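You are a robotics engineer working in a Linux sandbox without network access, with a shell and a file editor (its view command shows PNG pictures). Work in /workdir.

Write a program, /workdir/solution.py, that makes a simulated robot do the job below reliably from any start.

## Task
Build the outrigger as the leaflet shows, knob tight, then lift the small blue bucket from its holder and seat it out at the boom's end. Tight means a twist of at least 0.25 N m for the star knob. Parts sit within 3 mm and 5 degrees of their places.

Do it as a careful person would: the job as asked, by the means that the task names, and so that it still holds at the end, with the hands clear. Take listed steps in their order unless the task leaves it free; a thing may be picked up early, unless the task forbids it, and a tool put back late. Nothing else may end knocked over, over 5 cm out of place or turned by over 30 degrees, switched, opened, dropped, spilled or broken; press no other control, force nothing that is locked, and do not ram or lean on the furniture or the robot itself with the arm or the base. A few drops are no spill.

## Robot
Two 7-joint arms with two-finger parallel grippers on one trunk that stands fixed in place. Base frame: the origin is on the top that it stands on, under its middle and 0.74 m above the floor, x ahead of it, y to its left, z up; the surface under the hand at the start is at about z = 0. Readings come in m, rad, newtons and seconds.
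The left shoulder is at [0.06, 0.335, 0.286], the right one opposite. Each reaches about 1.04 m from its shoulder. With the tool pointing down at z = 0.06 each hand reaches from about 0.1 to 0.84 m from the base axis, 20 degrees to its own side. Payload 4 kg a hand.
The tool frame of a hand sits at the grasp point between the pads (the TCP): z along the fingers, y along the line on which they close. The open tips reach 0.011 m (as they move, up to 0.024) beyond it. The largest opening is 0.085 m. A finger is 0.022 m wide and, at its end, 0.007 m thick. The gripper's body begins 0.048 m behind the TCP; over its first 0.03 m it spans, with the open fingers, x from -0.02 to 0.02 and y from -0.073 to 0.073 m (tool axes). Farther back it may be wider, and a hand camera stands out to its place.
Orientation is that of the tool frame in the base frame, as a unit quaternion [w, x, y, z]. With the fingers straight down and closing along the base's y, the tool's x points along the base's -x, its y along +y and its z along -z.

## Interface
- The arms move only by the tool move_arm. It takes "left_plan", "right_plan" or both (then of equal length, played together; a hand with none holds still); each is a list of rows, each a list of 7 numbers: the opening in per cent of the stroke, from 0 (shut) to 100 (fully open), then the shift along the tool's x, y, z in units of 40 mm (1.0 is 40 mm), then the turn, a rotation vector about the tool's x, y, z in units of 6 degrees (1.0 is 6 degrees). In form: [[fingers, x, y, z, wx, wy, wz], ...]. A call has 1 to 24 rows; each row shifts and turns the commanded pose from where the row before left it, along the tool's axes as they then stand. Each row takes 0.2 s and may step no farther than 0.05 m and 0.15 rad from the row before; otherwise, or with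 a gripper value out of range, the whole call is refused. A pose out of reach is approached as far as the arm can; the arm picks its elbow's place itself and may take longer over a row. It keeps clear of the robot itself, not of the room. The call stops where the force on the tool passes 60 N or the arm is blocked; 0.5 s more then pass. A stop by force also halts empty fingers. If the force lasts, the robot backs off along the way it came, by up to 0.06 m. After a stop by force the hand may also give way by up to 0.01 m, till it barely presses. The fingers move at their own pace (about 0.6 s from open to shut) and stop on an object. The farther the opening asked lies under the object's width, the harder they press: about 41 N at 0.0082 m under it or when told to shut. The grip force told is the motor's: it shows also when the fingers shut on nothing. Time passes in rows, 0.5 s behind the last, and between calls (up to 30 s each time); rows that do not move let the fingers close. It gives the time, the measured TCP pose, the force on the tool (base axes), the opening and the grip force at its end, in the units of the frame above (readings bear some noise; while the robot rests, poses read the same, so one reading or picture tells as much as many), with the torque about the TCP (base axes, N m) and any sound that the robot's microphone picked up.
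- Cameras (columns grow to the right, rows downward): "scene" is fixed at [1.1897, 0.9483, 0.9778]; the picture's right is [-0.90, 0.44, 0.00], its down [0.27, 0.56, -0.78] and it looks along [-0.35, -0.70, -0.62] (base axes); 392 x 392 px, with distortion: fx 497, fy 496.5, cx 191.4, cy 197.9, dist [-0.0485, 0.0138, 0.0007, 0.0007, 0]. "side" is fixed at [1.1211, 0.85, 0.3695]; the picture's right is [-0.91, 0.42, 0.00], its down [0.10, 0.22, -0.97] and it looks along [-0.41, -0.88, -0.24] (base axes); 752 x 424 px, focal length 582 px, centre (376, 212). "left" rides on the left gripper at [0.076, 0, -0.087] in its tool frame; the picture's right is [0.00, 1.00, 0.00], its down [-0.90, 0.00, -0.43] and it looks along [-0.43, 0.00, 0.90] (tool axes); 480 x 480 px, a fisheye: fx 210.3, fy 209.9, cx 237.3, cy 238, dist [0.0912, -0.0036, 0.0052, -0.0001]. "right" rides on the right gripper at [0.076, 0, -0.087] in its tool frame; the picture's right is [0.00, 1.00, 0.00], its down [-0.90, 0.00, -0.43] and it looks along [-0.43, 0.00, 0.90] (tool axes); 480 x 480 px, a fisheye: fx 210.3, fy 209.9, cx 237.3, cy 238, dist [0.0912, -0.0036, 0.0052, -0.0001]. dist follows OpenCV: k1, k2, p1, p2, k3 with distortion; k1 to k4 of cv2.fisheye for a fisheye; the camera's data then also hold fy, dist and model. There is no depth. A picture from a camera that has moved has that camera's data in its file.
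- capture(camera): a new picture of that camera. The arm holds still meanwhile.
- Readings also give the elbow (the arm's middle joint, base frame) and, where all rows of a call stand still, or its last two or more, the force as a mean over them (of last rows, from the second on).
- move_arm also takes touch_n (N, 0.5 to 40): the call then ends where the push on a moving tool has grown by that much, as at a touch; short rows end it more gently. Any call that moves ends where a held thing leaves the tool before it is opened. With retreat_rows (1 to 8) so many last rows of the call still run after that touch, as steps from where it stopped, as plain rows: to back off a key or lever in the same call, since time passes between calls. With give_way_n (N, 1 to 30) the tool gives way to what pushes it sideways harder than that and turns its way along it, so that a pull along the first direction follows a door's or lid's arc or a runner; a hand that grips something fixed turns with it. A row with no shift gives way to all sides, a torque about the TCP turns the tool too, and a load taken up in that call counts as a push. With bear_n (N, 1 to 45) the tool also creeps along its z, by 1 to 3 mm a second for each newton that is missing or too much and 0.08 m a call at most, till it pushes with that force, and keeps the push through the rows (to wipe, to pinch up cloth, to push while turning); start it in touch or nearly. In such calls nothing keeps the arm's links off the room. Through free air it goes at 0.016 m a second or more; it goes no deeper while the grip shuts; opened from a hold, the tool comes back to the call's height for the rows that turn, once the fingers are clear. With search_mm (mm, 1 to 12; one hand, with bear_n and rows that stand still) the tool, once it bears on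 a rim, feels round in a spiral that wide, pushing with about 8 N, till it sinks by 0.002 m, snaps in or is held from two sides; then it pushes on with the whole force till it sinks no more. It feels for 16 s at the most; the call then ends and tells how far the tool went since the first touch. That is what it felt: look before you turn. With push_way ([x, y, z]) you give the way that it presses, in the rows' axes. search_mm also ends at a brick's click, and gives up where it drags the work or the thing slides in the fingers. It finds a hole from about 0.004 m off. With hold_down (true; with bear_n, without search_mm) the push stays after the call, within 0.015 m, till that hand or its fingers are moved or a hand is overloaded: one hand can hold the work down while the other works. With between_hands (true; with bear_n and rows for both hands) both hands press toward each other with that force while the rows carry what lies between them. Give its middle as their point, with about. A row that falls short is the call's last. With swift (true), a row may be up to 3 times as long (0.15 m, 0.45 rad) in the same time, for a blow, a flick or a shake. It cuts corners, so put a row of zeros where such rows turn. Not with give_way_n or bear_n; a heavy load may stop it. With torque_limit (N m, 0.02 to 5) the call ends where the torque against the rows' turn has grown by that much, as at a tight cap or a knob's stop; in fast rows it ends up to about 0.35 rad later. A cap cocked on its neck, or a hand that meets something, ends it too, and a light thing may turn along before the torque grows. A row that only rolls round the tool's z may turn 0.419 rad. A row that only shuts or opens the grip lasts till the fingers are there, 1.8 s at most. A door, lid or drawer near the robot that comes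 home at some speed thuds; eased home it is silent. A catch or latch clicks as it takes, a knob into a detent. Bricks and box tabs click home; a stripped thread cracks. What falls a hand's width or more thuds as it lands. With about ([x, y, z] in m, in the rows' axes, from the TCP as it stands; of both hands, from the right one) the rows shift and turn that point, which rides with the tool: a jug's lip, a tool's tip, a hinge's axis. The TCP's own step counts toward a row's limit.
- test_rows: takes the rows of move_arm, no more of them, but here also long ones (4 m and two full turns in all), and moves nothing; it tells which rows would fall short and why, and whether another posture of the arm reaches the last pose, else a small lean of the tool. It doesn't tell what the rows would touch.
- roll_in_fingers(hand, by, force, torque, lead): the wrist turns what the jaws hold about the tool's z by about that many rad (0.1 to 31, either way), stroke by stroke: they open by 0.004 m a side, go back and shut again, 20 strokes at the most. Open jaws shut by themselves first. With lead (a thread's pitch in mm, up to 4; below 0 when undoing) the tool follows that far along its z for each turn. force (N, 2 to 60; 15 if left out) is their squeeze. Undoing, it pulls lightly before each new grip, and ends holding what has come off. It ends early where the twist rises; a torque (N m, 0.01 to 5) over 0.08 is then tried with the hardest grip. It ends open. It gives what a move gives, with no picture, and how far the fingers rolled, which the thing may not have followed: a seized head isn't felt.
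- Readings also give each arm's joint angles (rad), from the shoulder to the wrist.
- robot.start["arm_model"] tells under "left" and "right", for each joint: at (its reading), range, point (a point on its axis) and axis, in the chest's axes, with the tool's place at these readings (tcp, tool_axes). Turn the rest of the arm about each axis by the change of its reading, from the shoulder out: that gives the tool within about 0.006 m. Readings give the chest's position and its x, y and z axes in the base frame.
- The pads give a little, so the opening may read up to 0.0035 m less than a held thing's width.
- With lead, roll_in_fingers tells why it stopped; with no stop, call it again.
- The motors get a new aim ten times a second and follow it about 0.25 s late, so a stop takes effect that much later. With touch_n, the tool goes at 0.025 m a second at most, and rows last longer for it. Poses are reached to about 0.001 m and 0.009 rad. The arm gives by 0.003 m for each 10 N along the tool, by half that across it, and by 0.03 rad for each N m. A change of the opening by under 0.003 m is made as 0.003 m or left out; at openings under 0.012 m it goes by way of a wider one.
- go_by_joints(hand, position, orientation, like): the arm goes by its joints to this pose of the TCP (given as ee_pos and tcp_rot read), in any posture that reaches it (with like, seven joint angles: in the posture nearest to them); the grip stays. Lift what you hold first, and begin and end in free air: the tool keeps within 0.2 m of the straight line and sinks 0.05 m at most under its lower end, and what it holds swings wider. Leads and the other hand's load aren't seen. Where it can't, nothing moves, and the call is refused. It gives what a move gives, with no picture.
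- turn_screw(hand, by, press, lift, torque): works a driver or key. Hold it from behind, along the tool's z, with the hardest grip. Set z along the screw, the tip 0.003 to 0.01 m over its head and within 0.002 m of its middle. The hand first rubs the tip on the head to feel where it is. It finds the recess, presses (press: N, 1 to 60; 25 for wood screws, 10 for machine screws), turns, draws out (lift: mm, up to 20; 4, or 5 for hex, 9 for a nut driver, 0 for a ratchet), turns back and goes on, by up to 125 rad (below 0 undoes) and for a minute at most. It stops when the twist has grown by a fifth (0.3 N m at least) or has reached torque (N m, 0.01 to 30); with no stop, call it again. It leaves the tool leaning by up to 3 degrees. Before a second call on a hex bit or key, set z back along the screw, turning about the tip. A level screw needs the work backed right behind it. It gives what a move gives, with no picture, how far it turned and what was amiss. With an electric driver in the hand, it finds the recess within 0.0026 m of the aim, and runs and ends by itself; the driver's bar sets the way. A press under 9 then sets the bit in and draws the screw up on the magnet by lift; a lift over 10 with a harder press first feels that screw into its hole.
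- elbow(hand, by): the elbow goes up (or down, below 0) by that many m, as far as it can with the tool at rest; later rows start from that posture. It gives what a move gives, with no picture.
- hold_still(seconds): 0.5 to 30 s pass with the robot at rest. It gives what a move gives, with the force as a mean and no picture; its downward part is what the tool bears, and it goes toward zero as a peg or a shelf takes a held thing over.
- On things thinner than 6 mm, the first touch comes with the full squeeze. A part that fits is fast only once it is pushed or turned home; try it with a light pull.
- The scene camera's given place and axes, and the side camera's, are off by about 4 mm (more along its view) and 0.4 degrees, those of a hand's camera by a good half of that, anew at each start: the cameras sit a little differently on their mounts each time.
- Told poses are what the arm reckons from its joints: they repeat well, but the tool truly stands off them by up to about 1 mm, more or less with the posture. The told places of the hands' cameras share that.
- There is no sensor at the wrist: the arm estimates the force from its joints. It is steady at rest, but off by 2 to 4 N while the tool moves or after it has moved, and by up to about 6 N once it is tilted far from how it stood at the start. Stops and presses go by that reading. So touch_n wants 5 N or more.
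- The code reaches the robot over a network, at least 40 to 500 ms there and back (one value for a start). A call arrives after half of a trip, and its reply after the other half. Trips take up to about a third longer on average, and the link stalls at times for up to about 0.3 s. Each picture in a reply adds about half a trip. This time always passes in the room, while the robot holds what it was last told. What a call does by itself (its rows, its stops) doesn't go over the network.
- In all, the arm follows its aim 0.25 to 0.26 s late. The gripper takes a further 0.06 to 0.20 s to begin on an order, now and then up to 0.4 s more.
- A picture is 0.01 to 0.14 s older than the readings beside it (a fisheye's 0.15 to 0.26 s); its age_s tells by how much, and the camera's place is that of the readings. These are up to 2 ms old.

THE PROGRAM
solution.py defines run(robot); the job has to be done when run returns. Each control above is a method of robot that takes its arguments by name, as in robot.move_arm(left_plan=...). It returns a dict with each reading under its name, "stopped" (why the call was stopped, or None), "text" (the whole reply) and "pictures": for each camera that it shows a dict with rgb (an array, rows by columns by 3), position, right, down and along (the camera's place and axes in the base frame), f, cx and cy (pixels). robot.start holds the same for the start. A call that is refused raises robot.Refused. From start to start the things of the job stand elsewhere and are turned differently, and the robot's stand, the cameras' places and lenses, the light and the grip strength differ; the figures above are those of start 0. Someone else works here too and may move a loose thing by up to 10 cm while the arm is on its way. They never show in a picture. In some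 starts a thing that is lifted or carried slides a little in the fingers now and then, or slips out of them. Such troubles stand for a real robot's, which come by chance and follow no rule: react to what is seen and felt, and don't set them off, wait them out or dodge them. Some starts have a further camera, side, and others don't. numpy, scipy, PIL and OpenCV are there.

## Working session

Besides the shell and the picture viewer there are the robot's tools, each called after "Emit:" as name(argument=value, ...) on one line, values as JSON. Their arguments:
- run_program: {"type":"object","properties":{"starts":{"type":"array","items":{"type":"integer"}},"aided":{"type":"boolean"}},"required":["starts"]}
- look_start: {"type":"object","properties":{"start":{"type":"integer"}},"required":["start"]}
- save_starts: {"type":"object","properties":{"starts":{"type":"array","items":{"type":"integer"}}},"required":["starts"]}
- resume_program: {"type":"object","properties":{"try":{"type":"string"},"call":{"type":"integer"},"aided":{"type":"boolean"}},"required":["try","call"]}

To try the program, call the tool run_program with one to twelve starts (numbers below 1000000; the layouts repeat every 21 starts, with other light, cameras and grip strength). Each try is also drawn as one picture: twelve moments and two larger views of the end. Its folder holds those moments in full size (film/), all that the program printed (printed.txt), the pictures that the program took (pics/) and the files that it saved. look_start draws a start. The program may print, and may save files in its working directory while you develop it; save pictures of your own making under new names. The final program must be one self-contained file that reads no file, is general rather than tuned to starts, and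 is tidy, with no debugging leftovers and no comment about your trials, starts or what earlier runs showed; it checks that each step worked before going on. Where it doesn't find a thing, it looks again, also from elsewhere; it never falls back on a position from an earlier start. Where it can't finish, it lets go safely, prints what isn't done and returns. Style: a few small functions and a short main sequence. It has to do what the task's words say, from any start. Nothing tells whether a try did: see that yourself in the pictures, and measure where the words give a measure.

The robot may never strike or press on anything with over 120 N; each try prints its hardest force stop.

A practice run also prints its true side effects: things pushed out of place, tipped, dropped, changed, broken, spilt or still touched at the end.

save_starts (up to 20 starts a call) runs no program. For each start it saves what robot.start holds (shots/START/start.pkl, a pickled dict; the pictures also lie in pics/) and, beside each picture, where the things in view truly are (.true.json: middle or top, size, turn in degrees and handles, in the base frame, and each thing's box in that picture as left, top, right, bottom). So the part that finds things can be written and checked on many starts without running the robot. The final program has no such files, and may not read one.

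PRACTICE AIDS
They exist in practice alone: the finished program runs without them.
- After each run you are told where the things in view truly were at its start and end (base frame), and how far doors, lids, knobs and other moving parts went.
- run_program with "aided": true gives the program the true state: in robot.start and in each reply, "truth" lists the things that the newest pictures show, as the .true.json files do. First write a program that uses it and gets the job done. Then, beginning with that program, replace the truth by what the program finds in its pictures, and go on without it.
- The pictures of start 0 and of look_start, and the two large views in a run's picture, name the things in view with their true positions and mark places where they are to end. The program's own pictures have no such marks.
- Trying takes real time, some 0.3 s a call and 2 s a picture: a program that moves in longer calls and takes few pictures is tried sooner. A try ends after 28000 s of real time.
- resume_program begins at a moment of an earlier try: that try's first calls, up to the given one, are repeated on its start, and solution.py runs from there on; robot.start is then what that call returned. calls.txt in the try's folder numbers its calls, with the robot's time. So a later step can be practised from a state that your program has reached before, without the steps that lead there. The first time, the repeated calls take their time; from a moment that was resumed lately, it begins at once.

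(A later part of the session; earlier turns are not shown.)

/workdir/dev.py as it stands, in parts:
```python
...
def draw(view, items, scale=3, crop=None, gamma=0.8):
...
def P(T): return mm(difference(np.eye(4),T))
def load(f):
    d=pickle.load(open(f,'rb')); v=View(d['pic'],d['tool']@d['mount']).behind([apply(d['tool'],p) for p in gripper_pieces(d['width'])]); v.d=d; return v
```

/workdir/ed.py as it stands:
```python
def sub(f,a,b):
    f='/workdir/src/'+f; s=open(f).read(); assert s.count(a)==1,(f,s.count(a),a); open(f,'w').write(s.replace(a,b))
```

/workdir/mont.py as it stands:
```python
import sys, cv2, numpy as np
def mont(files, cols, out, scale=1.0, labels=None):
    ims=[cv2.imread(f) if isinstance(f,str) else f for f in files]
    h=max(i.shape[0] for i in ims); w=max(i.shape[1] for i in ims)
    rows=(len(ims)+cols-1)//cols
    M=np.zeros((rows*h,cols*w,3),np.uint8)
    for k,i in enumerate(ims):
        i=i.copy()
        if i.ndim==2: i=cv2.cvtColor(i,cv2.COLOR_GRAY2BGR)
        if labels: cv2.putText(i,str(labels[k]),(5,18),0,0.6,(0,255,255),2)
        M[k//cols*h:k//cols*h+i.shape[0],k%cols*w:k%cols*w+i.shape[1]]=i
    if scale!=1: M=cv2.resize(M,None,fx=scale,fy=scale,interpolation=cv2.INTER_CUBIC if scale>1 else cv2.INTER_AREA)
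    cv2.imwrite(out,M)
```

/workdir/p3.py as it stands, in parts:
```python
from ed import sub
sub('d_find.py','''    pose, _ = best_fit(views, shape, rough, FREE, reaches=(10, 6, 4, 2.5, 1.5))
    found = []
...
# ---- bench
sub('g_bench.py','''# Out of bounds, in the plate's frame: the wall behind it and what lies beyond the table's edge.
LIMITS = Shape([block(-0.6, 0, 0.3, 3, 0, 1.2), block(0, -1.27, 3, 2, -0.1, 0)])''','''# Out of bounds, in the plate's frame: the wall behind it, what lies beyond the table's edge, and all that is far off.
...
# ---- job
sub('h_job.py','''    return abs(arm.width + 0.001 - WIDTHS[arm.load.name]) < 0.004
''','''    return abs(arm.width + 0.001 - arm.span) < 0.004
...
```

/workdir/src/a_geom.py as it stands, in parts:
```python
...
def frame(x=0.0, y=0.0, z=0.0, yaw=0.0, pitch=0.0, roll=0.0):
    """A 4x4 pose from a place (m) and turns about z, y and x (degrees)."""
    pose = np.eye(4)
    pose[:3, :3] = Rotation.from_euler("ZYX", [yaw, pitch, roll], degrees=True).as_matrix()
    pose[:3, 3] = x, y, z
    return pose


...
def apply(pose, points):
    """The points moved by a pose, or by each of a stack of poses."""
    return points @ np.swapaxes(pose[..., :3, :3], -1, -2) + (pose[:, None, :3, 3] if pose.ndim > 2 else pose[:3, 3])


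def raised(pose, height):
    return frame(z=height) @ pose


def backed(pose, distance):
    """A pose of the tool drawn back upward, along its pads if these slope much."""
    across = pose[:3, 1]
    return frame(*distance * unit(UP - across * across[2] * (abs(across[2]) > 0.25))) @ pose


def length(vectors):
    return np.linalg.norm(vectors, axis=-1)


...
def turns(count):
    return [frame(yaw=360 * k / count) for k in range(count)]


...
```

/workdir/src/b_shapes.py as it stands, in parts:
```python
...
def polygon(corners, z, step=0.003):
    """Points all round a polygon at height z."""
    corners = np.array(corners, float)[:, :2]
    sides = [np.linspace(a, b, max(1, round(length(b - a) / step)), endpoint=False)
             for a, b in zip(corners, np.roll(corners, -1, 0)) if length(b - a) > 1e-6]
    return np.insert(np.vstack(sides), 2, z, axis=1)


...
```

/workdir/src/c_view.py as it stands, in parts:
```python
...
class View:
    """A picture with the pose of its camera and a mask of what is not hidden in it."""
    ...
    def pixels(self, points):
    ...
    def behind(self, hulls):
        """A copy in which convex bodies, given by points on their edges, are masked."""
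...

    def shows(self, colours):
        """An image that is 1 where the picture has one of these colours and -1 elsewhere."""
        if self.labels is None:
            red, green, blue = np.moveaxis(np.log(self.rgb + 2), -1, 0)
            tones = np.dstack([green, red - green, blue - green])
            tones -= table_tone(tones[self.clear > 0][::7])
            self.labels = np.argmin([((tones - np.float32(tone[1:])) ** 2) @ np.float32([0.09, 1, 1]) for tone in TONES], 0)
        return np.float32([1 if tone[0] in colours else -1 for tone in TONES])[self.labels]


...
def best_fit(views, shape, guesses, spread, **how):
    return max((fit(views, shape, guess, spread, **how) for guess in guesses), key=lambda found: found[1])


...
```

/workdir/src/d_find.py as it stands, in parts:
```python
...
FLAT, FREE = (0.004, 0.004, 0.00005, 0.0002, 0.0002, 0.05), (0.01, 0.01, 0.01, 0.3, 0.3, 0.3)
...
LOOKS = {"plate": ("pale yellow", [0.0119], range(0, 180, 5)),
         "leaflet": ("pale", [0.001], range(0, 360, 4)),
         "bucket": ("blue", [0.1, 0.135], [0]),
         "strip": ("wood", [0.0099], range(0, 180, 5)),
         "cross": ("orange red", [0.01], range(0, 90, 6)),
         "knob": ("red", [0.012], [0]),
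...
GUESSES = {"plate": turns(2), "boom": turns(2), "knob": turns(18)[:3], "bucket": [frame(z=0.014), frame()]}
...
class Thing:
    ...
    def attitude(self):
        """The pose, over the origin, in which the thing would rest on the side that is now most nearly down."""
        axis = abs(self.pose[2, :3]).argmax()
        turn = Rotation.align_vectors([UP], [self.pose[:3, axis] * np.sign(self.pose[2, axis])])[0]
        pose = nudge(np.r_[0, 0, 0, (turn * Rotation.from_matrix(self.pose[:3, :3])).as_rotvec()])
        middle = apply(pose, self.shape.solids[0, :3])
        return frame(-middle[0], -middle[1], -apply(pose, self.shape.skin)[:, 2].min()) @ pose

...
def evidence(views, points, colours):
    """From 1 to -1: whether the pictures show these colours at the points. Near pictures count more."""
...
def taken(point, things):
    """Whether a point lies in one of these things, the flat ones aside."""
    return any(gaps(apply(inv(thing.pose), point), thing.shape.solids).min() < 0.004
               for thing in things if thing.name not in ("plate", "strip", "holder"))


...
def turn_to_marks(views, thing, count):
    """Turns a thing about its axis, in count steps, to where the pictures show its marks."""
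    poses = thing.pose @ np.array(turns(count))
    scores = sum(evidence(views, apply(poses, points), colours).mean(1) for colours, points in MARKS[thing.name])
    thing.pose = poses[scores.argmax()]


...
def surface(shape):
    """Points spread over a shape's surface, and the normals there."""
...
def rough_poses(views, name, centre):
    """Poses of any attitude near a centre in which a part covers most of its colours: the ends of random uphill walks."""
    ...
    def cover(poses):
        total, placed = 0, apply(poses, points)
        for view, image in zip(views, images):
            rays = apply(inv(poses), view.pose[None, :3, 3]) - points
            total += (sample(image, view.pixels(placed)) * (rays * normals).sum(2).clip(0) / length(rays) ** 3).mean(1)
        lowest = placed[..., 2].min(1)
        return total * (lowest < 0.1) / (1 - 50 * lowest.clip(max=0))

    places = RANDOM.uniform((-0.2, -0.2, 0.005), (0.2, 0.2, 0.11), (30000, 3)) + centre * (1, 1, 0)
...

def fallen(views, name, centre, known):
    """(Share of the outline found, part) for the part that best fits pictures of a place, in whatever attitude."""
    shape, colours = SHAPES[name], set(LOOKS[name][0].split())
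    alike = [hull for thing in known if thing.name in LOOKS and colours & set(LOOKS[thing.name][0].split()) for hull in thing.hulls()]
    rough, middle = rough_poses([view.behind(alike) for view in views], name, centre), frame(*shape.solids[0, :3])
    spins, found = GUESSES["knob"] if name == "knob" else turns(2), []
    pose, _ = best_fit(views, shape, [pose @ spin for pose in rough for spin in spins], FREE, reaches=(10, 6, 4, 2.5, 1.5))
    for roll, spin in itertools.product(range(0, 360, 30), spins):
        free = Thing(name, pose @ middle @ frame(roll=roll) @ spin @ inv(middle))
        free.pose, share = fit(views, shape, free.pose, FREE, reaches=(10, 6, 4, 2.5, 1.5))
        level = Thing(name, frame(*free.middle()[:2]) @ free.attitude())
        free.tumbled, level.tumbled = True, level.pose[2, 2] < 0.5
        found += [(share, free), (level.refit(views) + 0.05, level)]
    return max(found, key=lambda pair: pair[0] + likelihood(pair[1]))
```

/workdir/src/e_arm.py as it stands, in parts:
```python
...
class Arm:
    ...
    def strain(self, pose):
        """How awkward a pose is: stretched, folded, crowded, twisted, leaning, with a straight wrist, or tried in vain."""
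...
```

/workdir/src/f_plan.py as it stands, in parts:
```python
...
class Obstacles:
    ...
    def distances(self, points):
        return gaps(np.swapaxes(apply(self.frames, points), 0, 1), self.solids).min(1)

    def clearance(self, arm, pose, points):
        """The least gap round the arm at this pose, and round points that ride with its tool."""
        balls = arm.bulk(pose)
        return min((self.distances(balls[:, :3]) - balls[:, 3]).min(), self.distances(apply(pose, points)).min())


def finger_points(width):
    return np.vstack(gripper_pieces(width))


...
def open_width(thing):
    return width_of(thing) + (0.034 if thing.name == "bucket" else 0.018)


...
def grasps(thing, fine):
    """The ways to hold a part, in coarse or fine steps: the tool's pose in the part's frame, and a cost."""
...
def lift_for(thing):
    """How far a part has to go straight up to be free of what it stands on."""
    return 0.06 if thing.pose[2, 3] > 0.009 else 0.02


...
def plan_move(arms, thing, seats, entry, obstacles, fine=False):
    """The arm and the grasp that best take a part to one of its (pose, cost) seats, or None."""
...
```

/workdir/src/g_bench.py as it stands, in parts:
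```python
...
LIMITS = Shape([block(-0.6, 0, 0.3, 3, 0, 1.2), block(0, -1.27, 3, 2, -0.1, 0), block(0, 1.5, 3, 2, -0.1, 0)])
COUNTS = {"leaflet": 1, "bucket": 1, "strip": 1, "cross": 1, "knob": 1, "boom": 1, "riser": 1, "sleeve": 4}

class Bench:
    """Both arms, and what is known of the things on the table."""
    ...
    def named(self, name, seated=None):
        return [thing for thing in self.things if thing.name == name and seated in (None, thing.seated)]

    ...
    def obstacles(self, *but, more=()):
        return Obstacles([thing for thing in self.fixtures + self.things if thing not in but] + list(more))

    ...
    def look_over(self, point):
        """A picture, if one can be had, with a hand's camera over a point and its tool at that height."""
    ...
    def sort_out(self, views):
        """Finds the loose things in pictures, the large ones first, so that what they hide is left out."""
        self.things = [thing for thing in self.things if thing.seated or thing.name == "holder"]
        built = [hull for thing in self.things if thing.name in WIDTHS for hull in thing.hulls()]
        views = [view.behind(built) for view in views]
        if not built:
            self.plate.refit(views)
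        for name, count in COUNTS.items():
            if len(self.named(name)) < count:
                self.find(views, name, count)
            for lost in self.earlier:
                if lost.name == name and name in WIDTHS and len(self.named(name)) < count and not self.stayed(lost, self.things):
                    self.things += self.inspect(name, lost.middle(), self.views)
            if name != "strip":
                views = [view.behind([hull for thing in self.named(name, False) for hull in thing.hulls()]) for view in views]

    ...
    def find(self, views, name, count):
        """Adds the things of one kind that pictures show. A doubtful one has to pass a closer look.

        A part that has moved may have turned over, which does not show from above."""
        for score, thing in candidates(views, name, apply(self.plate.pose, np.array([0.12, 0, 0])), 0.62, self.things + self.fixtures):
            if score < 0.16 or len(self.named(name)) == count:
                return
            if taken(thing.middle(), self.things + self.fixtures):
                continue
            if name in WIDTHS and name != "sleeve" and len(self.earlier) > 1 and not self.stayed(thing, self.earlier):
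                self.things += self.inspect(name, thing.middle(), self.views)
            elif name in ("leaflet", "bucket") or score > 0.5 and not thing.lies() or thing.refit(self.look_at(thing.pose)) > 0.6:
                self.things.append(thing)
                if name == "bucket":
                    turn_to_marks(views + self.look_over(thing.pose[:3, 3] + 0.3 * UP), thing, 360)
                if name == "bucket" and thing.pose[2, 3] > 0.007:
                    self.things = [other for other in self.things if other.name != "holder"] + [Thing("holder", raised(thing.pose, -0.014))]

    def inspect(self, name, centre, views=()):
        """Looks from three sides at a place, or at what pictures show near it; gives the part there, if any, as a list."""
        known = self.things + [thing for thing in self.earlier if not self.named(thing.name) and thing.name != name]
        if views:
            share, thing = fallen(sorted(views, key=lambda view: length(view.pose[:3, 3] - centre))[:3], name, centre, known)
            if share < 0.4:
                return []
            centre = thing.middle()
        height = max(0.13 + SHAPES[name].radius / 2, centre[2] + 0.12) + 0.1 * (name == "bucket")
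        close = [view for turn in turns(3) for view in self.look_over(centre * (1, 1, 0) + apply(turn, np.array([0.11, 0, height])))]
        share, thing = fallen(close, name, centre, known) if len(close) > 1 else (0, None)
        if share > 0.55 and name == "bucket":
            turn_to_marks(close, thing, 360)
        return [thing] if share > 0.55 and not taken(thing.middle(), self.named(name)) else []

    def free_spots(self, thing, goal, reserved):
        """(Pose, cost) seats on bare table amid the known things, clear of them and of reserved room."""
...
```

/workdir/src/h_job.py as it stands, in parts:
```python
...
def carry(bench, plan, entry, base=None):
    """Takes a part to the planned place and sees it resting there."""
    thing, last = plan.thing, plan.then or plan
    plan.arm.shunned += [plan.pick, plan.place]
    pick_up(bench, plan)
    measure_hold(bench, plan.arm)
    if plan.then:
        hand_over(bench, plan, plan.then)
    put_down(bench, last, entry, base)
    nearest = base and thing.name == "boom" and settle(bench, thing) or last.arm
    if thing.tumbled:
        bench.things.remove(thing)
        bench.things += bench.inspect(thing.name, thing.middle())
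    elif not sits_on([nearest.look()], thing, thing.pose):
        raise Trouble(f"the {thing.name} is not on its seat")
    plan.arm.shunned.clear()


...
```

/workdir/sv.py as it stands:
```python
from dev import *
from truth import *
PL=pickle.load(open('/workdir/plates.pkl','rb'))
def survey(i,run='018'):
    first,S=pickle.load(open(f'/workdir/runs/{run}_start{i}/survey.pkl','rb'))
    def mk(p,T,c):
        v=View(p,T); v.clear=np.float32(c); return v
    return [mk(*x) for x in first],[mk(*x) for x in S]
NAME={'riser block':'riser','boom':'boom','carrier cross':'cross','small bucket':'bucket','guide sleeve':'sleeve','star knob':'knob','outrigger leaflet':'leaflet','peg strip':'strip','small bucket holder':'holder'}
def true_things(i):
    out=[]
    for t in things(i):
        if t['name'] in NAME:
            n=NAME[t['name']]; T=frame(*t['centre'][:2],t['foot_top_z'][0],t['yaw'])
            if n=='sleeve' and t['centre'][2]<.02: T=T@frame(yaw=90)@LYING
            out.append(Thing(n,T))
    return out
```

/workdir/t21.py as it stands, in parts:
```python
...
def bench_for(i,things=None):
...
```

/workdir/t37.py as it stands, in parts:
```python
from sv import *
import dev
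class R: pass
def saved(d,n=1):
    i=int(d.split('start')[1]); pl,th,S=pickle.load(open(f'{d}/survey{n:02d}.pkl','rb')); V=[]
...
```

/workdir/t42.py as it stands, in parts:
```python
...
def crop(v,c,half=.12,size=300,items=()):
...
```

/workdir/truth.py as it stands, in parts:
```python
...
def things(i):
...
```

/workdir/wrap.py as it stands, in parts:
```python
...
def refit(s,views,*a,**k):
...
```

```bash
cd /workdir && grep -E "^fallen|DROP|TRUE|TROUBLE|^set_aside|^plan_" runs/031_start145/log.txt | cut -c1-170 | head -24; ls runs/031_start145/survey*; grep -h "left the\|leaves\|slipp" runs/02[2-9]_start*/log.txt | cut -c1-260 | head -30
```

```text
plan_step riser left cost 0.0 pick [-36.59   0.64   0.03 -10.23  -0.    -0.  ] place [-47.07   0.56   0.04   2.06  -0.    -0.  ] [0.9s]
fit_part TROUBLE the riser is not where it was
fallen[3] riser 3 views share 0.91 [   8. -100.   15.] tilt 1 slopes [0. 0.] T TRUE tilt 0 err [ 0.  1. -1.]
fallen[4] riser 3 views share 0.89 [  8. -99.  16.] tilt 0 slopes [-0.  0.] up TRUE tilt 0 err [-0. -0. -0.]
plan_step riser right cost 0.2 pick [ 36.08   0.55   0.03 -83.35   0.     0.  ] place [ 33.18   0.46   0.04 -78.17  -0.    -0.  ] [0.5s]
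DROP 1 riser at row 7/10 from [  0.7 -18.7 109.8  -0.   -0.1 179.6]
fit_part TROUBLE dropped on purpose
fallen[8] riser 3 views share 0.80 [  0. -28.  28.] tilt 1 slopes [-0. -1.] T TRUE tilt 0 err [-0.  1. -0.]
fallen[9] riser 3 views share 0.84 [ -0. -27.  29.] tilt 0 slopes [-0. -0.] T TRUE tilt 0 err [-1.  0.  0.]
TRUE [([-0.6, -27.2, 28.3], [0.012, 0.044], 135.0)] FOUND 1
plan_step none [0.0s]
plan_handover none [0.9s]
set_aside riser False [4.6s]
set_aside sleeve True [30.7s]
plan_step none [0.0s]
plan_handover none [1.0s]
set_aside riser False [4.3s]
set_aside sleeve True [37.9s]
plan_step none [0.0s]
plan_handover none [1.6s]
set_aside riser False [7.1s]
set_aside sleeve True [33.4s]
plan_step none [0.0s]
plan_handover none [1.5s]
runs/031_start145/survey01.pkl
runs/031_start145/survey02.pkl
runs/031_start145/survey03.pkl
runs/031_start145/survey04.pkl
runs/031_start145/survey05.pkl
runs/031_start145/survey06.pkl
  #101 t432 move_arm {'right_plan': 21} p[291.6 122.4  97.6] F[1.2 0.1 1. ] w0.0 stopped in row 4 (right hand): the held thing left the tool 
fit_part TROUBLE stopped in row 4 (right hand): the held thing left the tool; the commanded pose is now the measured one
  #161 t573 move_arm {'left_plan': 13} p[414.  -89.9 141.6] F[1.4 0.  1.2] w0.0 stopped in row 4 (left hand): the held thing left the tool 
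fit_part TROUBLE stopped in row 4 (left hand): the held thing left the tool; the commanded pose is now the measured one
  #136 t516 move_arm {'right_plan': 20} p[ 672.5 -473.3  135.3] F[-0.1 -0.5  0.9] w0.0 stopped in row 7 (right hand): the held thing left the tool 
fit_part TROUBLE stopped in row 7 (right hand): the held thing left the tool; the commanded pose is now the measured one
  #55 t125 move_arm {'right_plan': 15} p[ 735.1 -385.5  210.5] F[ 3.2  0.8 -1.2] w0.0 q[-0.1  0.7  0.1  1.2 -0.1  0.9  0.1] stopped in row 15 (right hand): the held thing left the tool 
fit_part TROUBLE the held thing left the tool
  #59 t146 move_arm {'right_plan': 20} p[ 619.4 -101.3  141.1] F[-0.4  0.5  2. ] w0.0 q[ 0.5  0.6  0.1  1.6 -0.   0.6 -0.2] stopped in row 13 (right hand): the held thing left the tool ['heard: thud']
fit_part TROUBLE the held thing left the tool
  #35 t109 move_arm {'left_plan': 15} p[ 437.9 -171.6  140.9] F[ 0.9  0.4 -0.2] w0.0 q[ 1.   0.9  0.1  1.  -0.1  1.3 -0. ] stopped in row 15 (left hand): the held thing left the tool 
fit_part TROUBLE the held thing left the tool
  #70 t208 move_arm {'right_plan': 14} p[309.7  95.5  95.7] F[-0.6  0.3 -1.2] w0.0 q[ 1.1  0.7  0.1  1.6 -0.1  0.8 -0. ] stopped in row 4 (right hand): the held thing left the tool 
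set_aside TROUBLE the held thing left the tool
fit_part TROUBLE the held thing left the tool
  #22 t54 move_arm {'right_plan': 14} p[ 605.  -220.3  135.1] F[1.8 2.7 0.6] w0.0 q[-0.2  0.9 -0.7  1.3  0.6  1.2  1. ] stopped in row 13 (right hand): the held thing left the tool 
fit_part TROUBLE the held thing left the tool
```

```bash
cd /workdir && cp -r src old/src_031 && cat > e1.py <<'EOF'
from ed import sub
sub('c_view.py','''    def shows(self, colours):''','''    def within(self, loop):
        """A copy in which all that lies outside a loop of points is masked."""
        view = copy.copy(self)
        view.clear = self.clear * cv2.fillPoly(0 * self.clear, [self.pixels(loop).round().astype(np.int32)], 1)
        return view

    def shows(self, colours):''')
sub('d_find.py','''        lowest = placed[..., 2].min(1)
        return total * (lowest < 0.1) / (1 - 50 * lowest.clip(max=0))
''','''        return total * (placed[..., 2].mean(1) < 0.1) / (1 - 50 * placed[..., 2].min(1).clip(max=0))
''')
sub('d_find.py','''def fallen(views, name, centre, known):
    """(Share of the outline found, part) for the part that best fits pictures of a place, in whatever attitude."""
    shape, colours = SHAPES[name], set(LOOKS[name][0].split())
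    alike = [hull for thing in known if thing.name in LOOKS and colours & set(LOOKS[thing.name][0].split()) for hull in thing.hulls()]
    rough, middle = rough_poses([view.behind(alike) for view in views], name, centre), frame(*shape.solids[0, :3])
    spins, found = GUESSES["knob"] if name == "knob" else turns(2), []
    pose, _ = best_fit(views, shape, [pose @ spin for pose in rough for spin in spins], FREE, reaches=(10, 6, 4, 2.5, 1.5))
''','''def fallen(views, bare, guess):
    """(Share of the outline found, part) for the part that best fits pictures, near a guess and in whatever attitude.

    The bare pictures are the same ones with all masked that could be taken for the part."""
    name, shape, middle = guess.name, guess.shape, frame(*guess.shape.solids[0, :3])
    rough = [guess.pose, *rough_poses(bare, name, guess.middle())]
    spins, found = GUESSES["knob"] if name == "knob" else turns(2), []
    pose, _ = best_fit(views, shape, [pose @ spin for pose in rough for spin in spins], FREE, reaches=(10, 6, 4, 2.5, 1.5))
''')
sub('g_bench.py','''    def inspect(self, name, centre, views=()):
        """Looks from three sides at a place, or at what pictures show near it; gives the part there, if any, as a list."""
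        known = self.things + [thing for thing in self.earlier if not self.named(thing.name) and thing.name != name]
        if views:
            share, thing = fallen(sorted(views, key=lambda view: length(view.pose[:3, 3] - centre))[:3], name, centre, known)
            if share < 0.4:
                return []
            centre = thing.middle()
        height = max(0.13 + SHAPES[name].radius / 2, centre[2] + 0.12) + 0.1 * (name == "bucket")
        close = [view for turn in turns(3) for view in self.look_over(centre * (1, 1, 0) + apply(turn, np.array([0.11, 0, height])))]
        share, thing = fallen(close, name, centre, known) if len(close) > 1 else (0, None)
        if share > 0.55 and name == "bucket":
            turn_to_marks(close, thing, 360)
        return [thing] if share > 0.55 and not taken(thing.middle(), self.named(name)) else []
''','''    def bare(self, views, name):
        """Pictures of the table top alone, less the leaflet and the known things that share a colour with a part."""
        known = self.things + [thing for thing in self.earlier if not self.named(thing.name) and thing.name != name]
        alike = [other for other in LOOKS if other == "leaflet" or set(LOOKS[other][0].split()) & set(LOOKS[name][0].split())]
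        hulls = [hull for thing in known if thing.name in alike for hull in thing.hulls()]
        return [view.within(apply(self.plate.pose, TABLE)).behind(hulls) for view in views]

    def inspect(self, thing, views=()):
        """Looks from three sides where a part is guessed to be, or where pictures show it near there; gives it, if so, as a list."""
        if views:
            views = sorted(views, key=lambda view: length(view.pose[:3, 3] - thing.middle()))[:3]
            share, thing = fallen(views, self.bare(views, thing.name), thing)
            if share < 0.4:
                return []
        x, y, z = thing.middle()
        height = max(0.13 + thing.shape.radius / 2, z + 0.12) + 0.1 * (thing.name == "bucket")
        close = [view for turn in turns(3) for view in self.look_over(apply(frame(x, y, height) @ turn, np.array([0.11, 0, 0])))]
        share, thing = fallen(close, self.bare(close, thing.name), thing) if len(close) > 1 else (0, thing)
        if share > 0.55 and thing.name == "bucket":
            turn_to_marks(close, thing, 360)
        return [thing] if share > 0.55 and not taken(thing.middle(), self.named(thing.name)) else []
''')
sub('g_bench.py','self.inspect(name, lost.middle(), self.views)','self.inspect(lost, self.views)')
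sub('g_bench.py','self.inspect(name, thing.middle(), self.views)','self.inspect(thing, self.views)')
sub('h_job.py','bench.inspect(thing.name, thing.middle())','bench.inspect(thing)')
sub('g_bench.py','''COUNTS = {''','''TABLE = polygon([(-0.42, -0.29), (0.7, -0.29), (0.7, 0.5), (-0.42, 0.5)], 0, 0.02)
COUNTS = {''')
EOF
python3 e1.py
cat > t50.py <<'EOF'
# finder test on saved fallenNN.pkl (old and new formats), without a useful guess
from t42 import *
HC={'riser':.016,'boom':.0125,'cross':.024,'bucket':.068,'sleeve':.029,'knob':.009}
def desc(t): T=t.pose; return f"tilt {np.degrees(np.arccos(T[2,2].clip(-1,1))):.0f} {'T' if t.tumbled else 'up'}"
def mk(p,T,c):
    v=View(p,T); v.clear=np.float32(c); return v
def loadf(f):
    V,name,centre,known,pose,tr=pickle.load(open(f,'rb'))
    b=Bench.__new__(Bench); b.things=[Thing(n,p) for n,p in known]; b.earlier=[]; b.plate=b.things[0]
    V=[mk(*x) for x in V]
    g=Thing(name,centre if np.ndim(centre)==2 else frame(*centre*(1,1,0),yaw=17))
    return b,V,g,tr,pose
if __name__=='__main__':
  fs=sorted(sum((glob.glob(a) for a in sys.argv[2:]),[])); k=int(sys.argv[1])
  for f in fs if k>1 else fs[k::2]:
    b,V,g,tr,old=loadf(f); t0=time.time(); B=b.bare(V,g.name)
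    s,x=fallen(V,B,g)
    ev=evidence(V,apply(x.pose,surface(x.shape)[0]),LOOKS[g.name][0]).mean(); eb=evidence(B,apply(x.pose,surface(x.shape)[0]),LOOKS[g.name][0]).mean()
    e=length(apply(x.pose,np.array([0,0,HC[g.name]]))-tr[0]['centre'])*1000 if tr else -1
    print(f[5:-4],g.name,f'from {length((g.middle()-tr[0]["centre"])[:2])*1000 if tr else -1:.0f} share {s:.2f} ev {ev:.2f} {eb:.2f} err {e:.0f} z {x.middle()[2]*1000:.0f}',desc(x),'true',tr and tr[0].get('tilt',0),f'{time.time()-t0:.0f}s',flush=True)
EOF
python3 - <<'EOF'
from t50 import *
b,V,g,tr,old=loadf('runs/031_start172/fallen08.pkl')
b2,V2,g2,tr,old=loadf('runs/031_start137/fallen14.pkl')
cv2.imwrite('v/a.png',cv2.resize(np.vstack([np.hstack([draw(v,[],1) for v in bb.bare(VV,gg.name)]) for bb,VV,gg in ((b,V,g),(b2,V2,g2))]),None,fx=.8,fy=.8))
EOF
(python3 t50.py 0 'runs/031*/fallen*.pkl' > v/o1.txt 2>&1 & python3 t50.py 1 'runs/031*/fallen*.pkl' > v/o2.txt 2>&1; wait); cat v/o1.txt v/o2.txt | sort | cut -c10- 
```

```text
130/fallen04 riser from 1 share 0.87 ev 0.83 0.81 err 1 z 16 tilt 0 up true 180 6s
130/fallen05 riser from 1 share 0.77 ev 0.75 0.82 err 0 z 16 tilt 0 up true 180 8s
130/fallen09 riser from 3 share 0.85 ev 0.79 0.78 err 1 z 18 tilt 90 T true 90 8s
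130/fallen10 riser from 1 share 0.85 ev 0.64 0.66 err 0 z 18 tilt 90 T true 90 8s
130/fallen14 riser from 1 share 0.97 ev 0.79 0.79 err 1 z 16 tilt 0 up true 0 6s
137/fallen04 riser from 1 share 0.66 ev 0.85 0.68 err 1 z 22 tilt 6 T true 173 8s
137/fallen05 riser from 1 share 0.86 ev 0.87 0.82 err 1 z 23 tilt 7 T true 173 8s
137/fallen09 riser from 0 share 0.94 ev 0.67 0.68 err 1 z 16 tilt 0 up true 180 7s
137/fallen13 riser from 1 share 0.77 ev 0.70 0.44 err 0 z 18 tilt 90 T true 90 7s
137/fallen14 riser from 0 share 0.79 ev 0.69 0.52 err 0 z 18 tilt 90 T true 90 5s
137/fallen15 riser from 2 share 0.79 ev 0.75 0.48 err 0 z 18 tilt 90 T true 90 8s
137/fallen16 riser from 0 share 0.71 ev 0.72 0.51 err 0 z 18 tilt 90 T true 90 6s
137/fallen18 riser from 2 share 0.81 ev 0.75 0.40 err 0 z 18 tilt 90 T true 90 8s
137/fallen19 riser from 0 share 0.75 ev 0.77 0.58 err 0 z 18 tilt 90 T true 90 6s
137/fallen21 riser from 2 share 0.81 ev 0.77 0.47 err 1 z 18 tilt 90 T true 90 7s
137/fallen22 riser from 1 share 0.71 ev 0.68 0.52 err 0 z 18 tilt 90 T true 90 6s
137/fallen25 riser from 2 share 0.73 ev 0.80 0.46 err 1 z 18 tilt 90 T true 90 7s
137/fallen26 riser from 1 share 0.76 ev 0.77 0.66 err 0 z 18 tilt 90 T true 90 5s
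137/fallen27 riser from 2 share 0.79 ev 0.78 0.41 err 1 z 18 tilt 90 T true 90 7s
137/fallen28 riser from 1 share 0.74 ev 0.71 0.56 err 0 z 18 tilt 90 T true 90 6s
137/fallen30 riser from 1 share 0.84 ev 0.70 0.44 err 0 z 18 tilt 90 T true 90 7s
137/fallen31 riser from 0 share 0.73 ev 0.73 0.56 err 0 z 18 tilt 90 T true 90 6s
137/fallen32 riser from 16 share 0.84 ev 0.75 0.43 err 0 z 18 tilt 90 T true 90 8s
137/fallen33 riser from 0 share 0.80 ev 0.74 0.57 err 0 z 18 tilt 90 T true 90 7s
137/fallen34 riser from 2 share 0.82 ev 0.81 0.46 err 1 z 18 tilt 90 T true 90 8s
137/fallen35 riser from 1 share 0.72 ev 0.69 0.55 err 0 z 18 tilt 90 T true 90 6s
145/fallen03 riser from 1 share 0.91 ev 0.70 0.65 err 1 z 15 tilt 1 T true 0 6s
145/fallen04 riser from 1 share 0.89 ev 0.78 0.78 err 0 z 16 tilt 0 up true 0 8s
145/fallen08 riser from 1 share 0.81 ev 0.65 0.64 err 1 z 28 tilt 1 T true 0 8s
145/fallen09 riser from 1 share 0.84 ev 0.75 0.75 err 1 z 28 tilt 0 T true 0 8s
145/fallen107 riser from 1 share 0.83 ev 0.67 0.65 err 1 z 27 tilt 1 T true 0 8s
145/fallen108 riser from 1 share 0.82 ev 0.74 0.75 err 0 z 28 tilt 1 T true 0 8s
145/fallen43 riser from 1 share 0.81 ev 0.69 0.67 err 1 z 27 tilt 1 T true 0 8s
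145/fallen44 riser from 1 share 0.81 ev 0.75 0.76 err 1 z 29 tilt 1 T true 0 8s
145/fallen78 riser from 1 share 0.81 ev 0.65 0.65 err 2 z 26 tilt 1 T true 0 8s
145/fallen79 riser from 1 share 0.83 ev 0.76 0.76 err 1 z 28 tilt 1 T true 0 8s
147/fallen11 boom from 1 share 1.04 ev 0.88 0.82 err 1 z 6 tilt 0 up true 0 6s
147/fallen12 boom from 1 share 1.04 ev 0.89 0.84 err 1 z 6 tilt 0 up true 0 7s
147/fallen20 boom from 0 share 1.03 ev 0.73 0.73 err 1 z 6 tilt 0 up true 0 6s
147/fallen21 boom from 0 share 1.04 ev 0.82 0.81 err 1 z 6 tilt 0 up true 0 6s
166/fallen09 boom from 1 share 1.00 ev 0.81 0.82 err 1 z 15 tilt 176 T true 176 6s
166/fallen10 boom from 1 share 1.00 ev 0.80 0.80 err 1 z 15 tilt 176 T true 176 6s
166/fallen15 boom from 0 share 0.87 ev 0.86 0.85 err 3 z 4 tilt 1 T true 0 6s
166/fallen17 boom from 1 share 1.03 ev 0.80 0.77 err 1 z 6 tilt 0 up true 0 6s
166/fallen18 boom from 121 share 0.87 ev 0.59 0.57 err 9 z 3 tilt 1 T true 0 7s
166/fallen19 boom from 30 share 1.03 ev 0.80 0.77 err 1 z 6 tilt 0 up true 0 6s
166/fallen20 boom from 36 share 1.03 ev 0.80 0.77 err 1 z 6 tilt 0 up true 0 7s
166/fallen21 boom from 126 share 0.76 ev 0.88 0.83 err 1 z 6 tilt 0 up true 0 7s
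166/fallen22 boom from 44 share 1.03 ev 0.80 0.77 err 1 z 6 tilt 0 up true 0 7s
166/fallen23 boom from 107 share 1.05 ev 0.88 0.78 err 1 z 6 tilt 0 up true 0 8s
166/fallen24 boom from 69 share 1.03 ev 0.80 0.77 err 1 z 6 tilt 0 up true 0 7s
166/fallen25 boom from 115 share 1.05 ev 0.84 0.80 err 1 z 6 tilt 0 up true 0 7s
166/fallen28 boom from 1 share 1.03 ev 0.78 0.74 err 1 z 6 tilt 0 up true 0 6s
166/fallen29 boom from 29 share 1.03 ev 0.78 0.74 err 1 z 6 tilt 0 up true 0 7s
166/fallen30 boom from 97 share 0.77 ev 0.85 0.79 err 1 z 6 tilt 0 up true 0 7s
166/fallen31 boom from 36 share 1.03 ev 0.78 0.74 err 1 z 6 tilt 0 up true 0 7s
166/fallen32 boom from 103 share 1.05 ev 0.86 0.75 err 1 z 6 tilt 0 up true 0 7s
166/fallen33 boom from 50 share 1.03 ev 0.78 0.74 err 1 z 6 tilt 0 up true 0 7s
166/fallen34 boom from 104 share 1.05 ev 0.81 0.78 err 1 z 6 tilt 0 up true 0 7s
166/fallen35 boom from 68 share 1.03 ev 0.78 0.74 err 1 z 6 tilt 0 up true 0 7s
166/fallen36 boom from 126 share 0.94 ev 0.84 0.82 err 4 z 2 tilt 0 T true 0 7s
166/fallen37 boom from 90 share 1.03 ev 0.78 0.74 err 1 z 6 tilt 0 up true 0 7s
166/fallen38 boom from 1 share 1.05 ev 0.85 0.82 err 1 z 6 tilt 0 up true 0 7s
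166/fallen44 boom from 1 share 1.03 ev 0.84 0.82 err 1 z 6 tilt 0 up true 0 7s
166/fallen45 boom from 1 share 1.05 ev 0.86 0.85 err 1 z 6 tilt 0 up true 0 7s
172/fallen08 boom from 2 share 1.05 ev 0.93 0.91 err 2 z 6 tilt 0 up true 0 5s
172/fallen09 boom from 162 share 1.05 ev 0.94 0.90 err 2 z 6 tilt 0 up true 0 7s
172/fallen10 boom from 31 share 1.05 ev 0.93 0.91 err 2 z 6 tilt 0 up true 0 5s
172/fallen11 boom from 168 share 1.05 ev 0.94 0.91 err 2 z 6 tilt 0 up true 0 7s
172/fallen12 boom from 28 share 1.05 ev 0.93 0.91 err 2 z 6 tilt 0 up true 0 6s
172/fallen13 boom from 157 share 1.04 ev 0.91 0.89 err 2 z 6 tilt 0 up true 0 6s
172/fallen14 boom from 67 share 1.05 ev 0.87 0.85 err 2 z 6 tilt 0 up true 0 7s
172/fallen15 boom from 2 share 1.04 ev 0.85 0.85 err 2 z 6 tilt 0 up true 0 6s
172/fallen17 boom from 2 share 1.03 ev 0.89 0.86 err 2 z 6 tilt 0 up true 0 7s
172/fallen18 boom from 2 share 1.05 ev 0.86 0.84 err 2 z 6 tilt 0 up true 0 6s
172/fallen20 boom from 2 share 1.04 ev 0.90 0.89 err 2 z 6 tilt 0 up true 0 7s
172/fallen21 boom from 2 share 1.05 ev 0.85 0.83 err 2 z 6 tilt 0 up true 0 7s
172/fallen23 boom from 2 share 1.04 ev 0.89 0.88 err 2 z 6 tilt 0 up true 0 6s
172/fallen24 boom from 2 share 1.05 ev 0.86 0.85 err 2 z 6 tilt 0 up true 0 6s
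172/fallen25 boom from 31 share 1.04 ev 0.89 0.88 err 2 z 6 tilt 0 up true 0 6s
172/fallen26 boom from 2 share 1.04 ev 0.85 0.85 err 2 z 6 tilt 0 up true 0 6s
172/fallen27 boom from 34 share 1.04 ev 0.89 0.88 err 2 z 6 tilt 0 up true 0 6s
172/fallen28 boom from 2 share 1.04 ev 0.87 0.86 err 2 z 6 tilt 0 up true 0 6s
172/fallen30 boom from 2 share 1.04 ev 0.89 0.88 err 2 z 6 tilt 0 up true 0 6s
172/fallen31 boom from 2 share 1.05 ev 0.84 0.83 err 2 z 6 tilt 0 up true 0 6s
172/fallen32 boom from 31 share 1.04 ev 0.89 0.88 err 2 z 6 tilt 0 up true 0 6s
172/fallen33 boom from 2 share 1.04 ev 0.87 0.86 err 2 z 6 tilt 0 up true 0 6s
172/fallen34 boom from 27 share 1.04 ev 0.89 0.88 err 2 z 6 tilt 0 up true 0 6s
172/fallen35 boom from 2 share 1.05 ev 0.85 0.85 err 2 z 6 tilt 0 up true 0 6s
```

View /workdir/v/a.png

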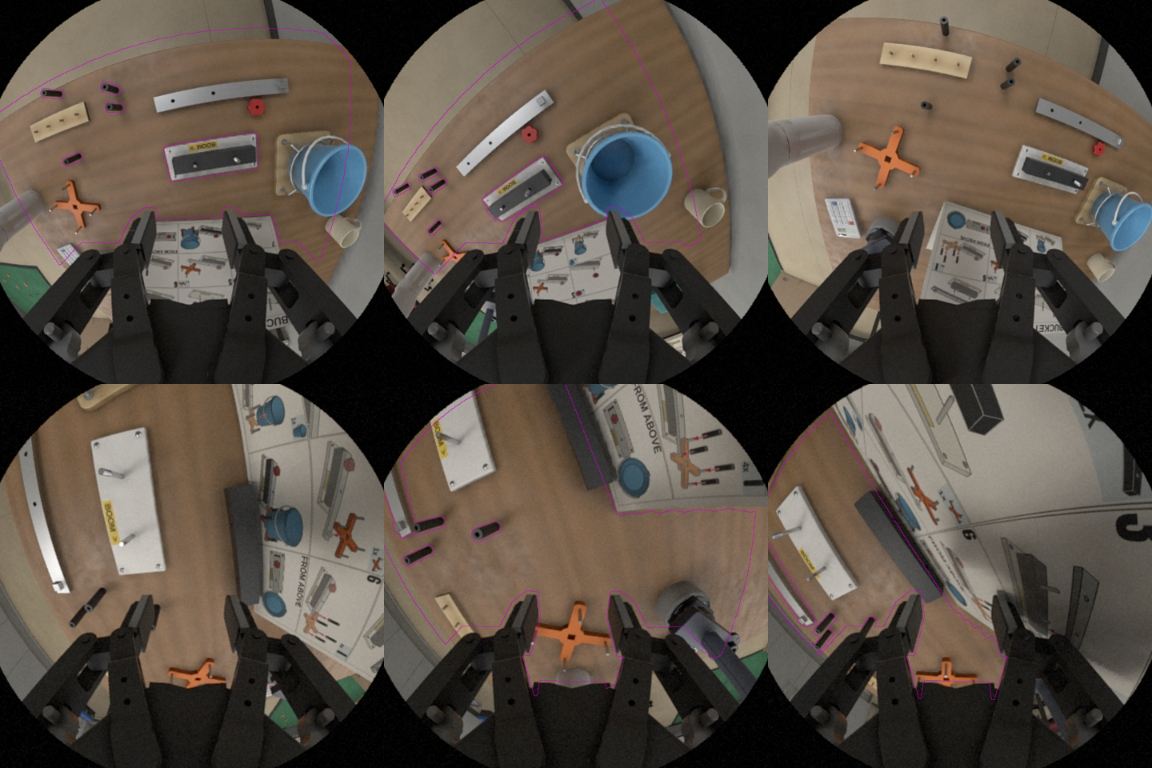

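```bash
cd /workdir && cat > t51.py <<'EOF'
from t50 import *
ims=[]
for n in (15,18,36):
    b,V,g,tr,old=loadf(f'runs/031_start166/fallen{n}.pkl'); B=b.bare(V,g.name)
    s,x=fallen(V,B,g); T=Thing('boom',frame(*tr[0]['centre'][:2],0,tr[0]['yaw'])); sh=T.refit(V,guesses=turns(2))
    print(n,s,P(x.pose),'true',P(T.pose),sh,[ (v.pose[:3,3]*1000).round() for v in V])
    ims.append(np.hstack([crop(v,tr[0]['centre'],.2,400,[(x.shape,x.pose)]) for v in V]))
cv2.imwrite('v/a.png',np.vstack(ims))
EOF
python3 t51.py
```

```text
15 0.8694942903752039 [ 631.64 -127.2    -2.32   -1.34   -0.12  119.36] true [ 631.35 -127.41   -0.07   -0.      0.    119.43] 0.7911908646003263 [array([ 745., -124.,  290.]), array([582., -35., 294.]), array([ 580., -220.,  290.])]
18 0.8603864734299518 [ 631.56 -127.06   -0.03    0.     -0.    119.71] true [ 631.55 -127.05   -0.03    0.     -0.    119.72] 0.7995169082125604 [array([ 757., -101.,  348.]), array([690.,  20., 353.]), array([ 688., -165.,  347.])]
36 0.9432367149758454 [ 631.33 -128.59   -3.54   -0.24    0.56  119.71] true [ 631.02 -127.39   -0.07    0.     -0.    119.72] 0.7270531400966184 [array([721.,  15., 360.]), array([593.,  96., 357.]), array([595., -94., 355.])]
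```

View /workdir/v/a.png

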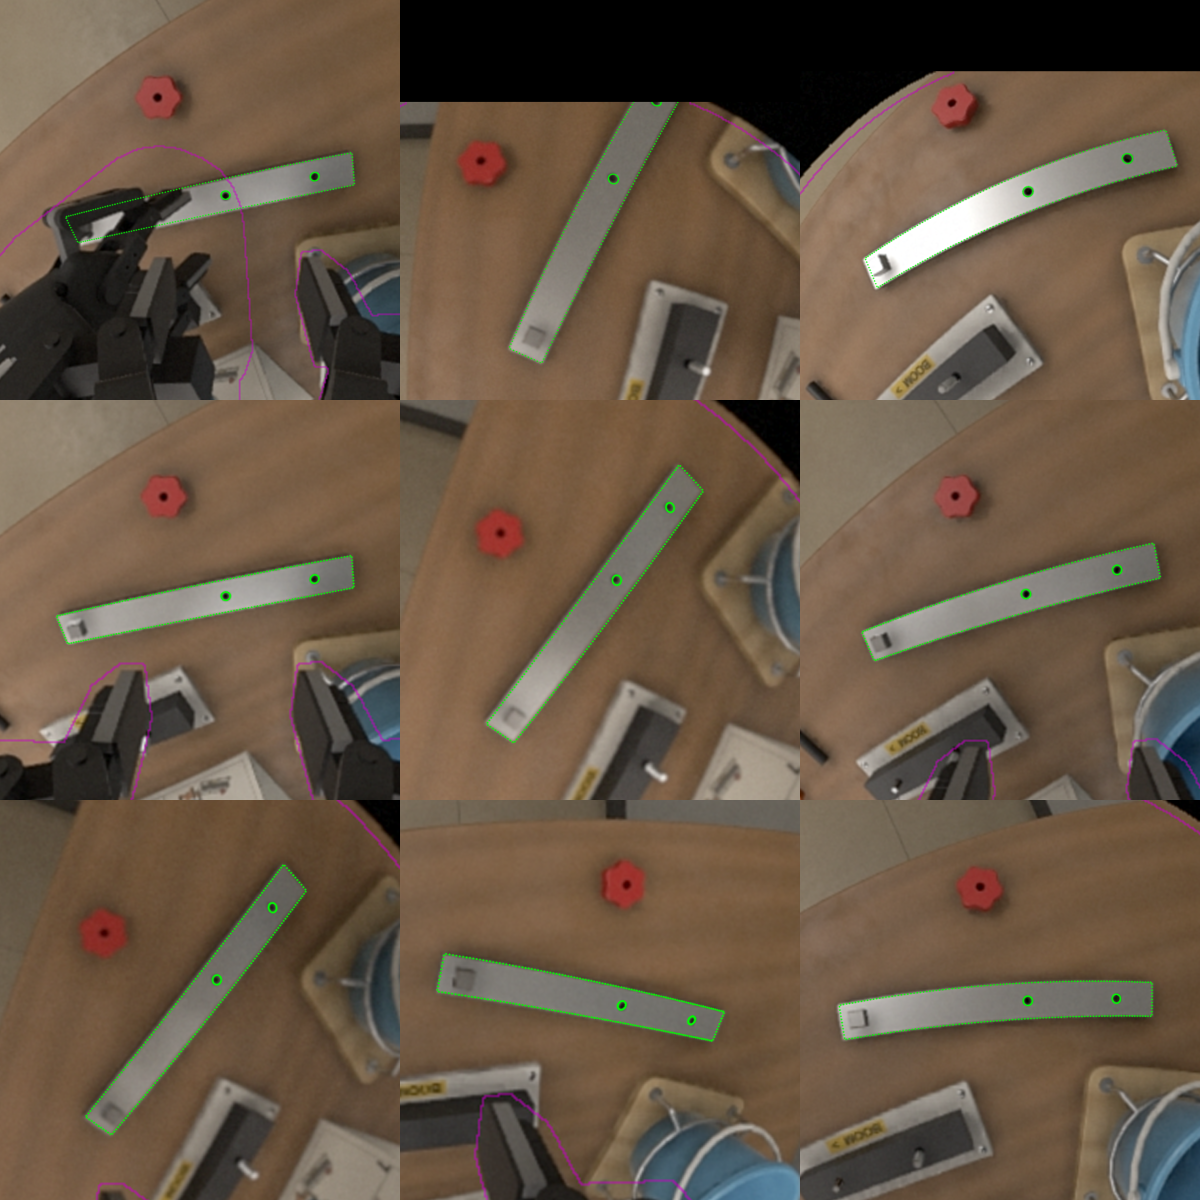

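```bash
cd /workdir && cat > e1.py <<'EOF'
from ed import sub
sub('d_find.py','''        found += [(share, free), (level.refit(views) + 0.05, level)]
''','''        same = length(apply(free.pose, shape.skin) - apply(level.pose, shape.skin)).max() < 0.006
        found += [(share, free), (max(level.refit(views), share * same) + 0.05, level)]
''')
sub('g_bench.py','[(-0.42, -0.29), (0.7, -0.29), (0.7, 0.5), (-0.42, 0.5)]','[(-0.45, -0.27), (0.7, -0.27), (0.7, 0.5), (-0.45, 0.5)]')
EOF
python3 e1.py; python3 t50.py 2 runs/031_start166/fallen{15,18,36}.pkl runs/031_start145/fallen03.pkl
cat > t52.py <<'EOF'
from t50 import *
from t21 import bench_for
f=sys.argv[1]; i=int(f.split('start')[1].split('/')[0])
V,name,centre,known,pose,tr=pickle.load(open(f,'rb'))
b=bench_for(i%21); t=b.named(name)[0]; b.things=[b.plate]+[Thing(n,p) for n,p in known[1:]]+[t]
t.pose=pose; t.tumbled=True; ob=b.obstacles(t); pts=finger_points(open_width(t))
print(P(inv(b.plate.pose)@t.pose))
G=grasps(t,True); res=[]
for g,c in G:
    for arm in b.arms:
        p=t.pose@g; s=max(arm.strain(p),arm.strain(raised(p,lift_for(t))))
        if s<np.inf:
            res.append((min(ob.clearance(arm,backed(p,z),pts) for z in (0,.008,.03,.06)),ob.distances(apply(p,pts)).min(),s,arm.side,P(inv(b.plate.pose)@p)[:3],np.degrees(np.arccos(-p[2,2]))))
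print(len(G),len(res))
for r in sorted(res,key=lambda r:-r[0])[:8]: print(r)
EOF
python3 t52.py runs/031_start145/fallen09.pkl;  python3 t52.py runs/031_start137/fallen16.pkl
```

```text
031_start145/fallen03 riser from 1 share 0.97 ev 0.69 0.65 err 1 z 16 tilt 0 up true 0 5s
031_start166/fallen15 boom from 0 share 0.92 ev 0.80 0.80 err 1 z 6 tilt 0 up true 0 5s
031_start166/fallen18 boom from 121 share 0.89 ev 0.87 0.84 err 1 z 6 tilt 0 up true 0 6s
031_start166/fallen36 boom from 126 share 0.99 ev 0.83 0.82 err 1 z 6 tilt 0 up true 0 6s
[   1.7   -25.64   12.5     0.32    0.59 -179.81]
480 708
(np.float64(0.02247797790518801), np.float64(0.02247797790518801), np.float64(4.326473055465788e-05), 'left', array([  1.65, -25.91,  54.63]), np.float64(0.3768686658301669))
(np.float64(0.02247797790518801), np.float64(0.02247797790518801), np.float64(0.0753168826535205), 'right', array([  1.65, -25.91,  54.63]), np.float64(0.3768686658301669))
(np.float64(0.022477977905188004), np.float64(0.022477977905188004), np.float64(0.2091247261476395), 'right', array([  1.65, -25.91,  54.63]), np.float64(0.3768686658301669))
(np.float64(0.02246742035848623), np.float64(0.02246742035848623), np.float64(0.007653703905572746), 'left', array([  2.95, -25.92,  55.5 ]), np.float64(5.014146913183635))
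(np.float64(0.02246742035848623), np.float64(0.02246742035848623), np.float64(0.09636092265738132), 'right', array([  2.95, -25.92,  55.5 ]), np.float64(5.014146913183635))
(np.float64(0.022467420358486215), np.float64(0.022467420358486215), np.float64(0.19088020290502908), 'right', array([  2.95, -25.92,  55.5 ]), np.float64(5.014146913183635))
(np.float64(0.02243561795786178), np.float64(0.02243561795786178), np.float64(0.030427101406413075), 'left', array([  4.25, -25.92,  56.19]), np.float64(10.00702677570096))
(np.float64(0.02243561795786178), np.float64(0.02243561795786178), np.float64(0.1344335250816538), 'right', array([  4.25, -25.92,  56.19]), np.float64(10.00702677570096))
[ 82.34 152.14  16.27 -89.87  -5.05   5.04]
480 720
(np.float64(0.0), np.float64(0.0), np.float64(1.850613691365267), 'right', array([ 86.85, 168.74,  33.27]), np.float64(25.000000002333312))
(np.float64(0.0), np.float64(0.0), np.float64(1.7268224906441545), 'right', array([ 86.85, 168.74,  37.77]), np.float64(25.000000002333312))
(np.float64(0.0), np.float64(0.0), np.float64(1.5140420500712275), 'right', array([ 86.85, 168.73,  45.27]), np.float64(25.000000002333312))
(np.float64(0.0), np.float64(0.0), np.float64(1.883298684933083), 'right', array([ 85.65, 168.6 ,  33.17]), np.float64(20.000000002989392))
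(np.float64(0.0), np.float64(0.0), np.float64(1.7465895640610365), 'right', array([ 85.65, 168.6 ,  37.67]), np.float64(20.000000002989392))
(np.float64(0.0), np.float64(0.0), np.float64(1.51250252798218), 'right', array([ 85.65, 168.6 ,  45.17]), np.float64(20.000000002989392))
(np.float64(0.0), np.float64(0.0), np.float64(1.7706207779016803), 'right', array([ 84.41, 168.46,  32.87]), np.float64(15.00000000406068))
(np.float64(0.0), np.float64(0.0), np.float64(1.6248944802037557), 'right', array([ 84.41, 168.46,  37.37]), np.float64(15.00000000406068))
```

```bash
cd /workdir && cat > t53.py <<'EOF'
from t37 import *
import dev
d=sys.argv[1]; b,V=saved(d,1); b.views=V; Bench.look_over=lambda s,p:[]
b.sort_out(V)
V2=saved(d,int(sys.argv[2]))[1]; b.views=V2
_,name,centre,known,pose,tr=pickle.load(open(f'{d}/fallen{sys.argv[3]}.pkl','rb'))
t=b.named(name)[0]; t.pose=pose; t.tumbled=True
print([(x.name,P(inv(b.plate.pose)@x.pose)[:2].round()) for x in b.things])
spots=b.free_spots(t,b.plate.pose,[]); print(len(spots)); print([P(inv(b.plate.pose)@s)[[0,1,5]].round() for s,c in spots[:20]])
p=plan_move(b.arms,t,spots,.01,b.obstacles(t)); print(p and p.cost)
cv2.imwrite('v/a.png',np.hstack([cv2.resize(draw(v,[],1),(320,320),interpolation=cv2.INTER_AREA) for v in V2]))
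EOF
python3 t53.py runs/031_start145 3 09
```

```text
[('plate', array([0., 0.])), ('leaflet', array([ 79., 236.])), ('bucket', array([-283.,   93.])), ('holder', array([-283.,   93.])), ('strip', array([ 379., -174.])), ('cross', array([330., -18.])), ('knob', array([-186., -207.])), ('boom', array([  78., -186.])), ('riser', array([  0., -25.])), ('sleeve', array([153., -47.])), ('sleeve', array([ 403., -238.])), ('sleeve', array([ 339., -225.])), ('sleeve', array([466.,  20.]))]
0
[]
None
```

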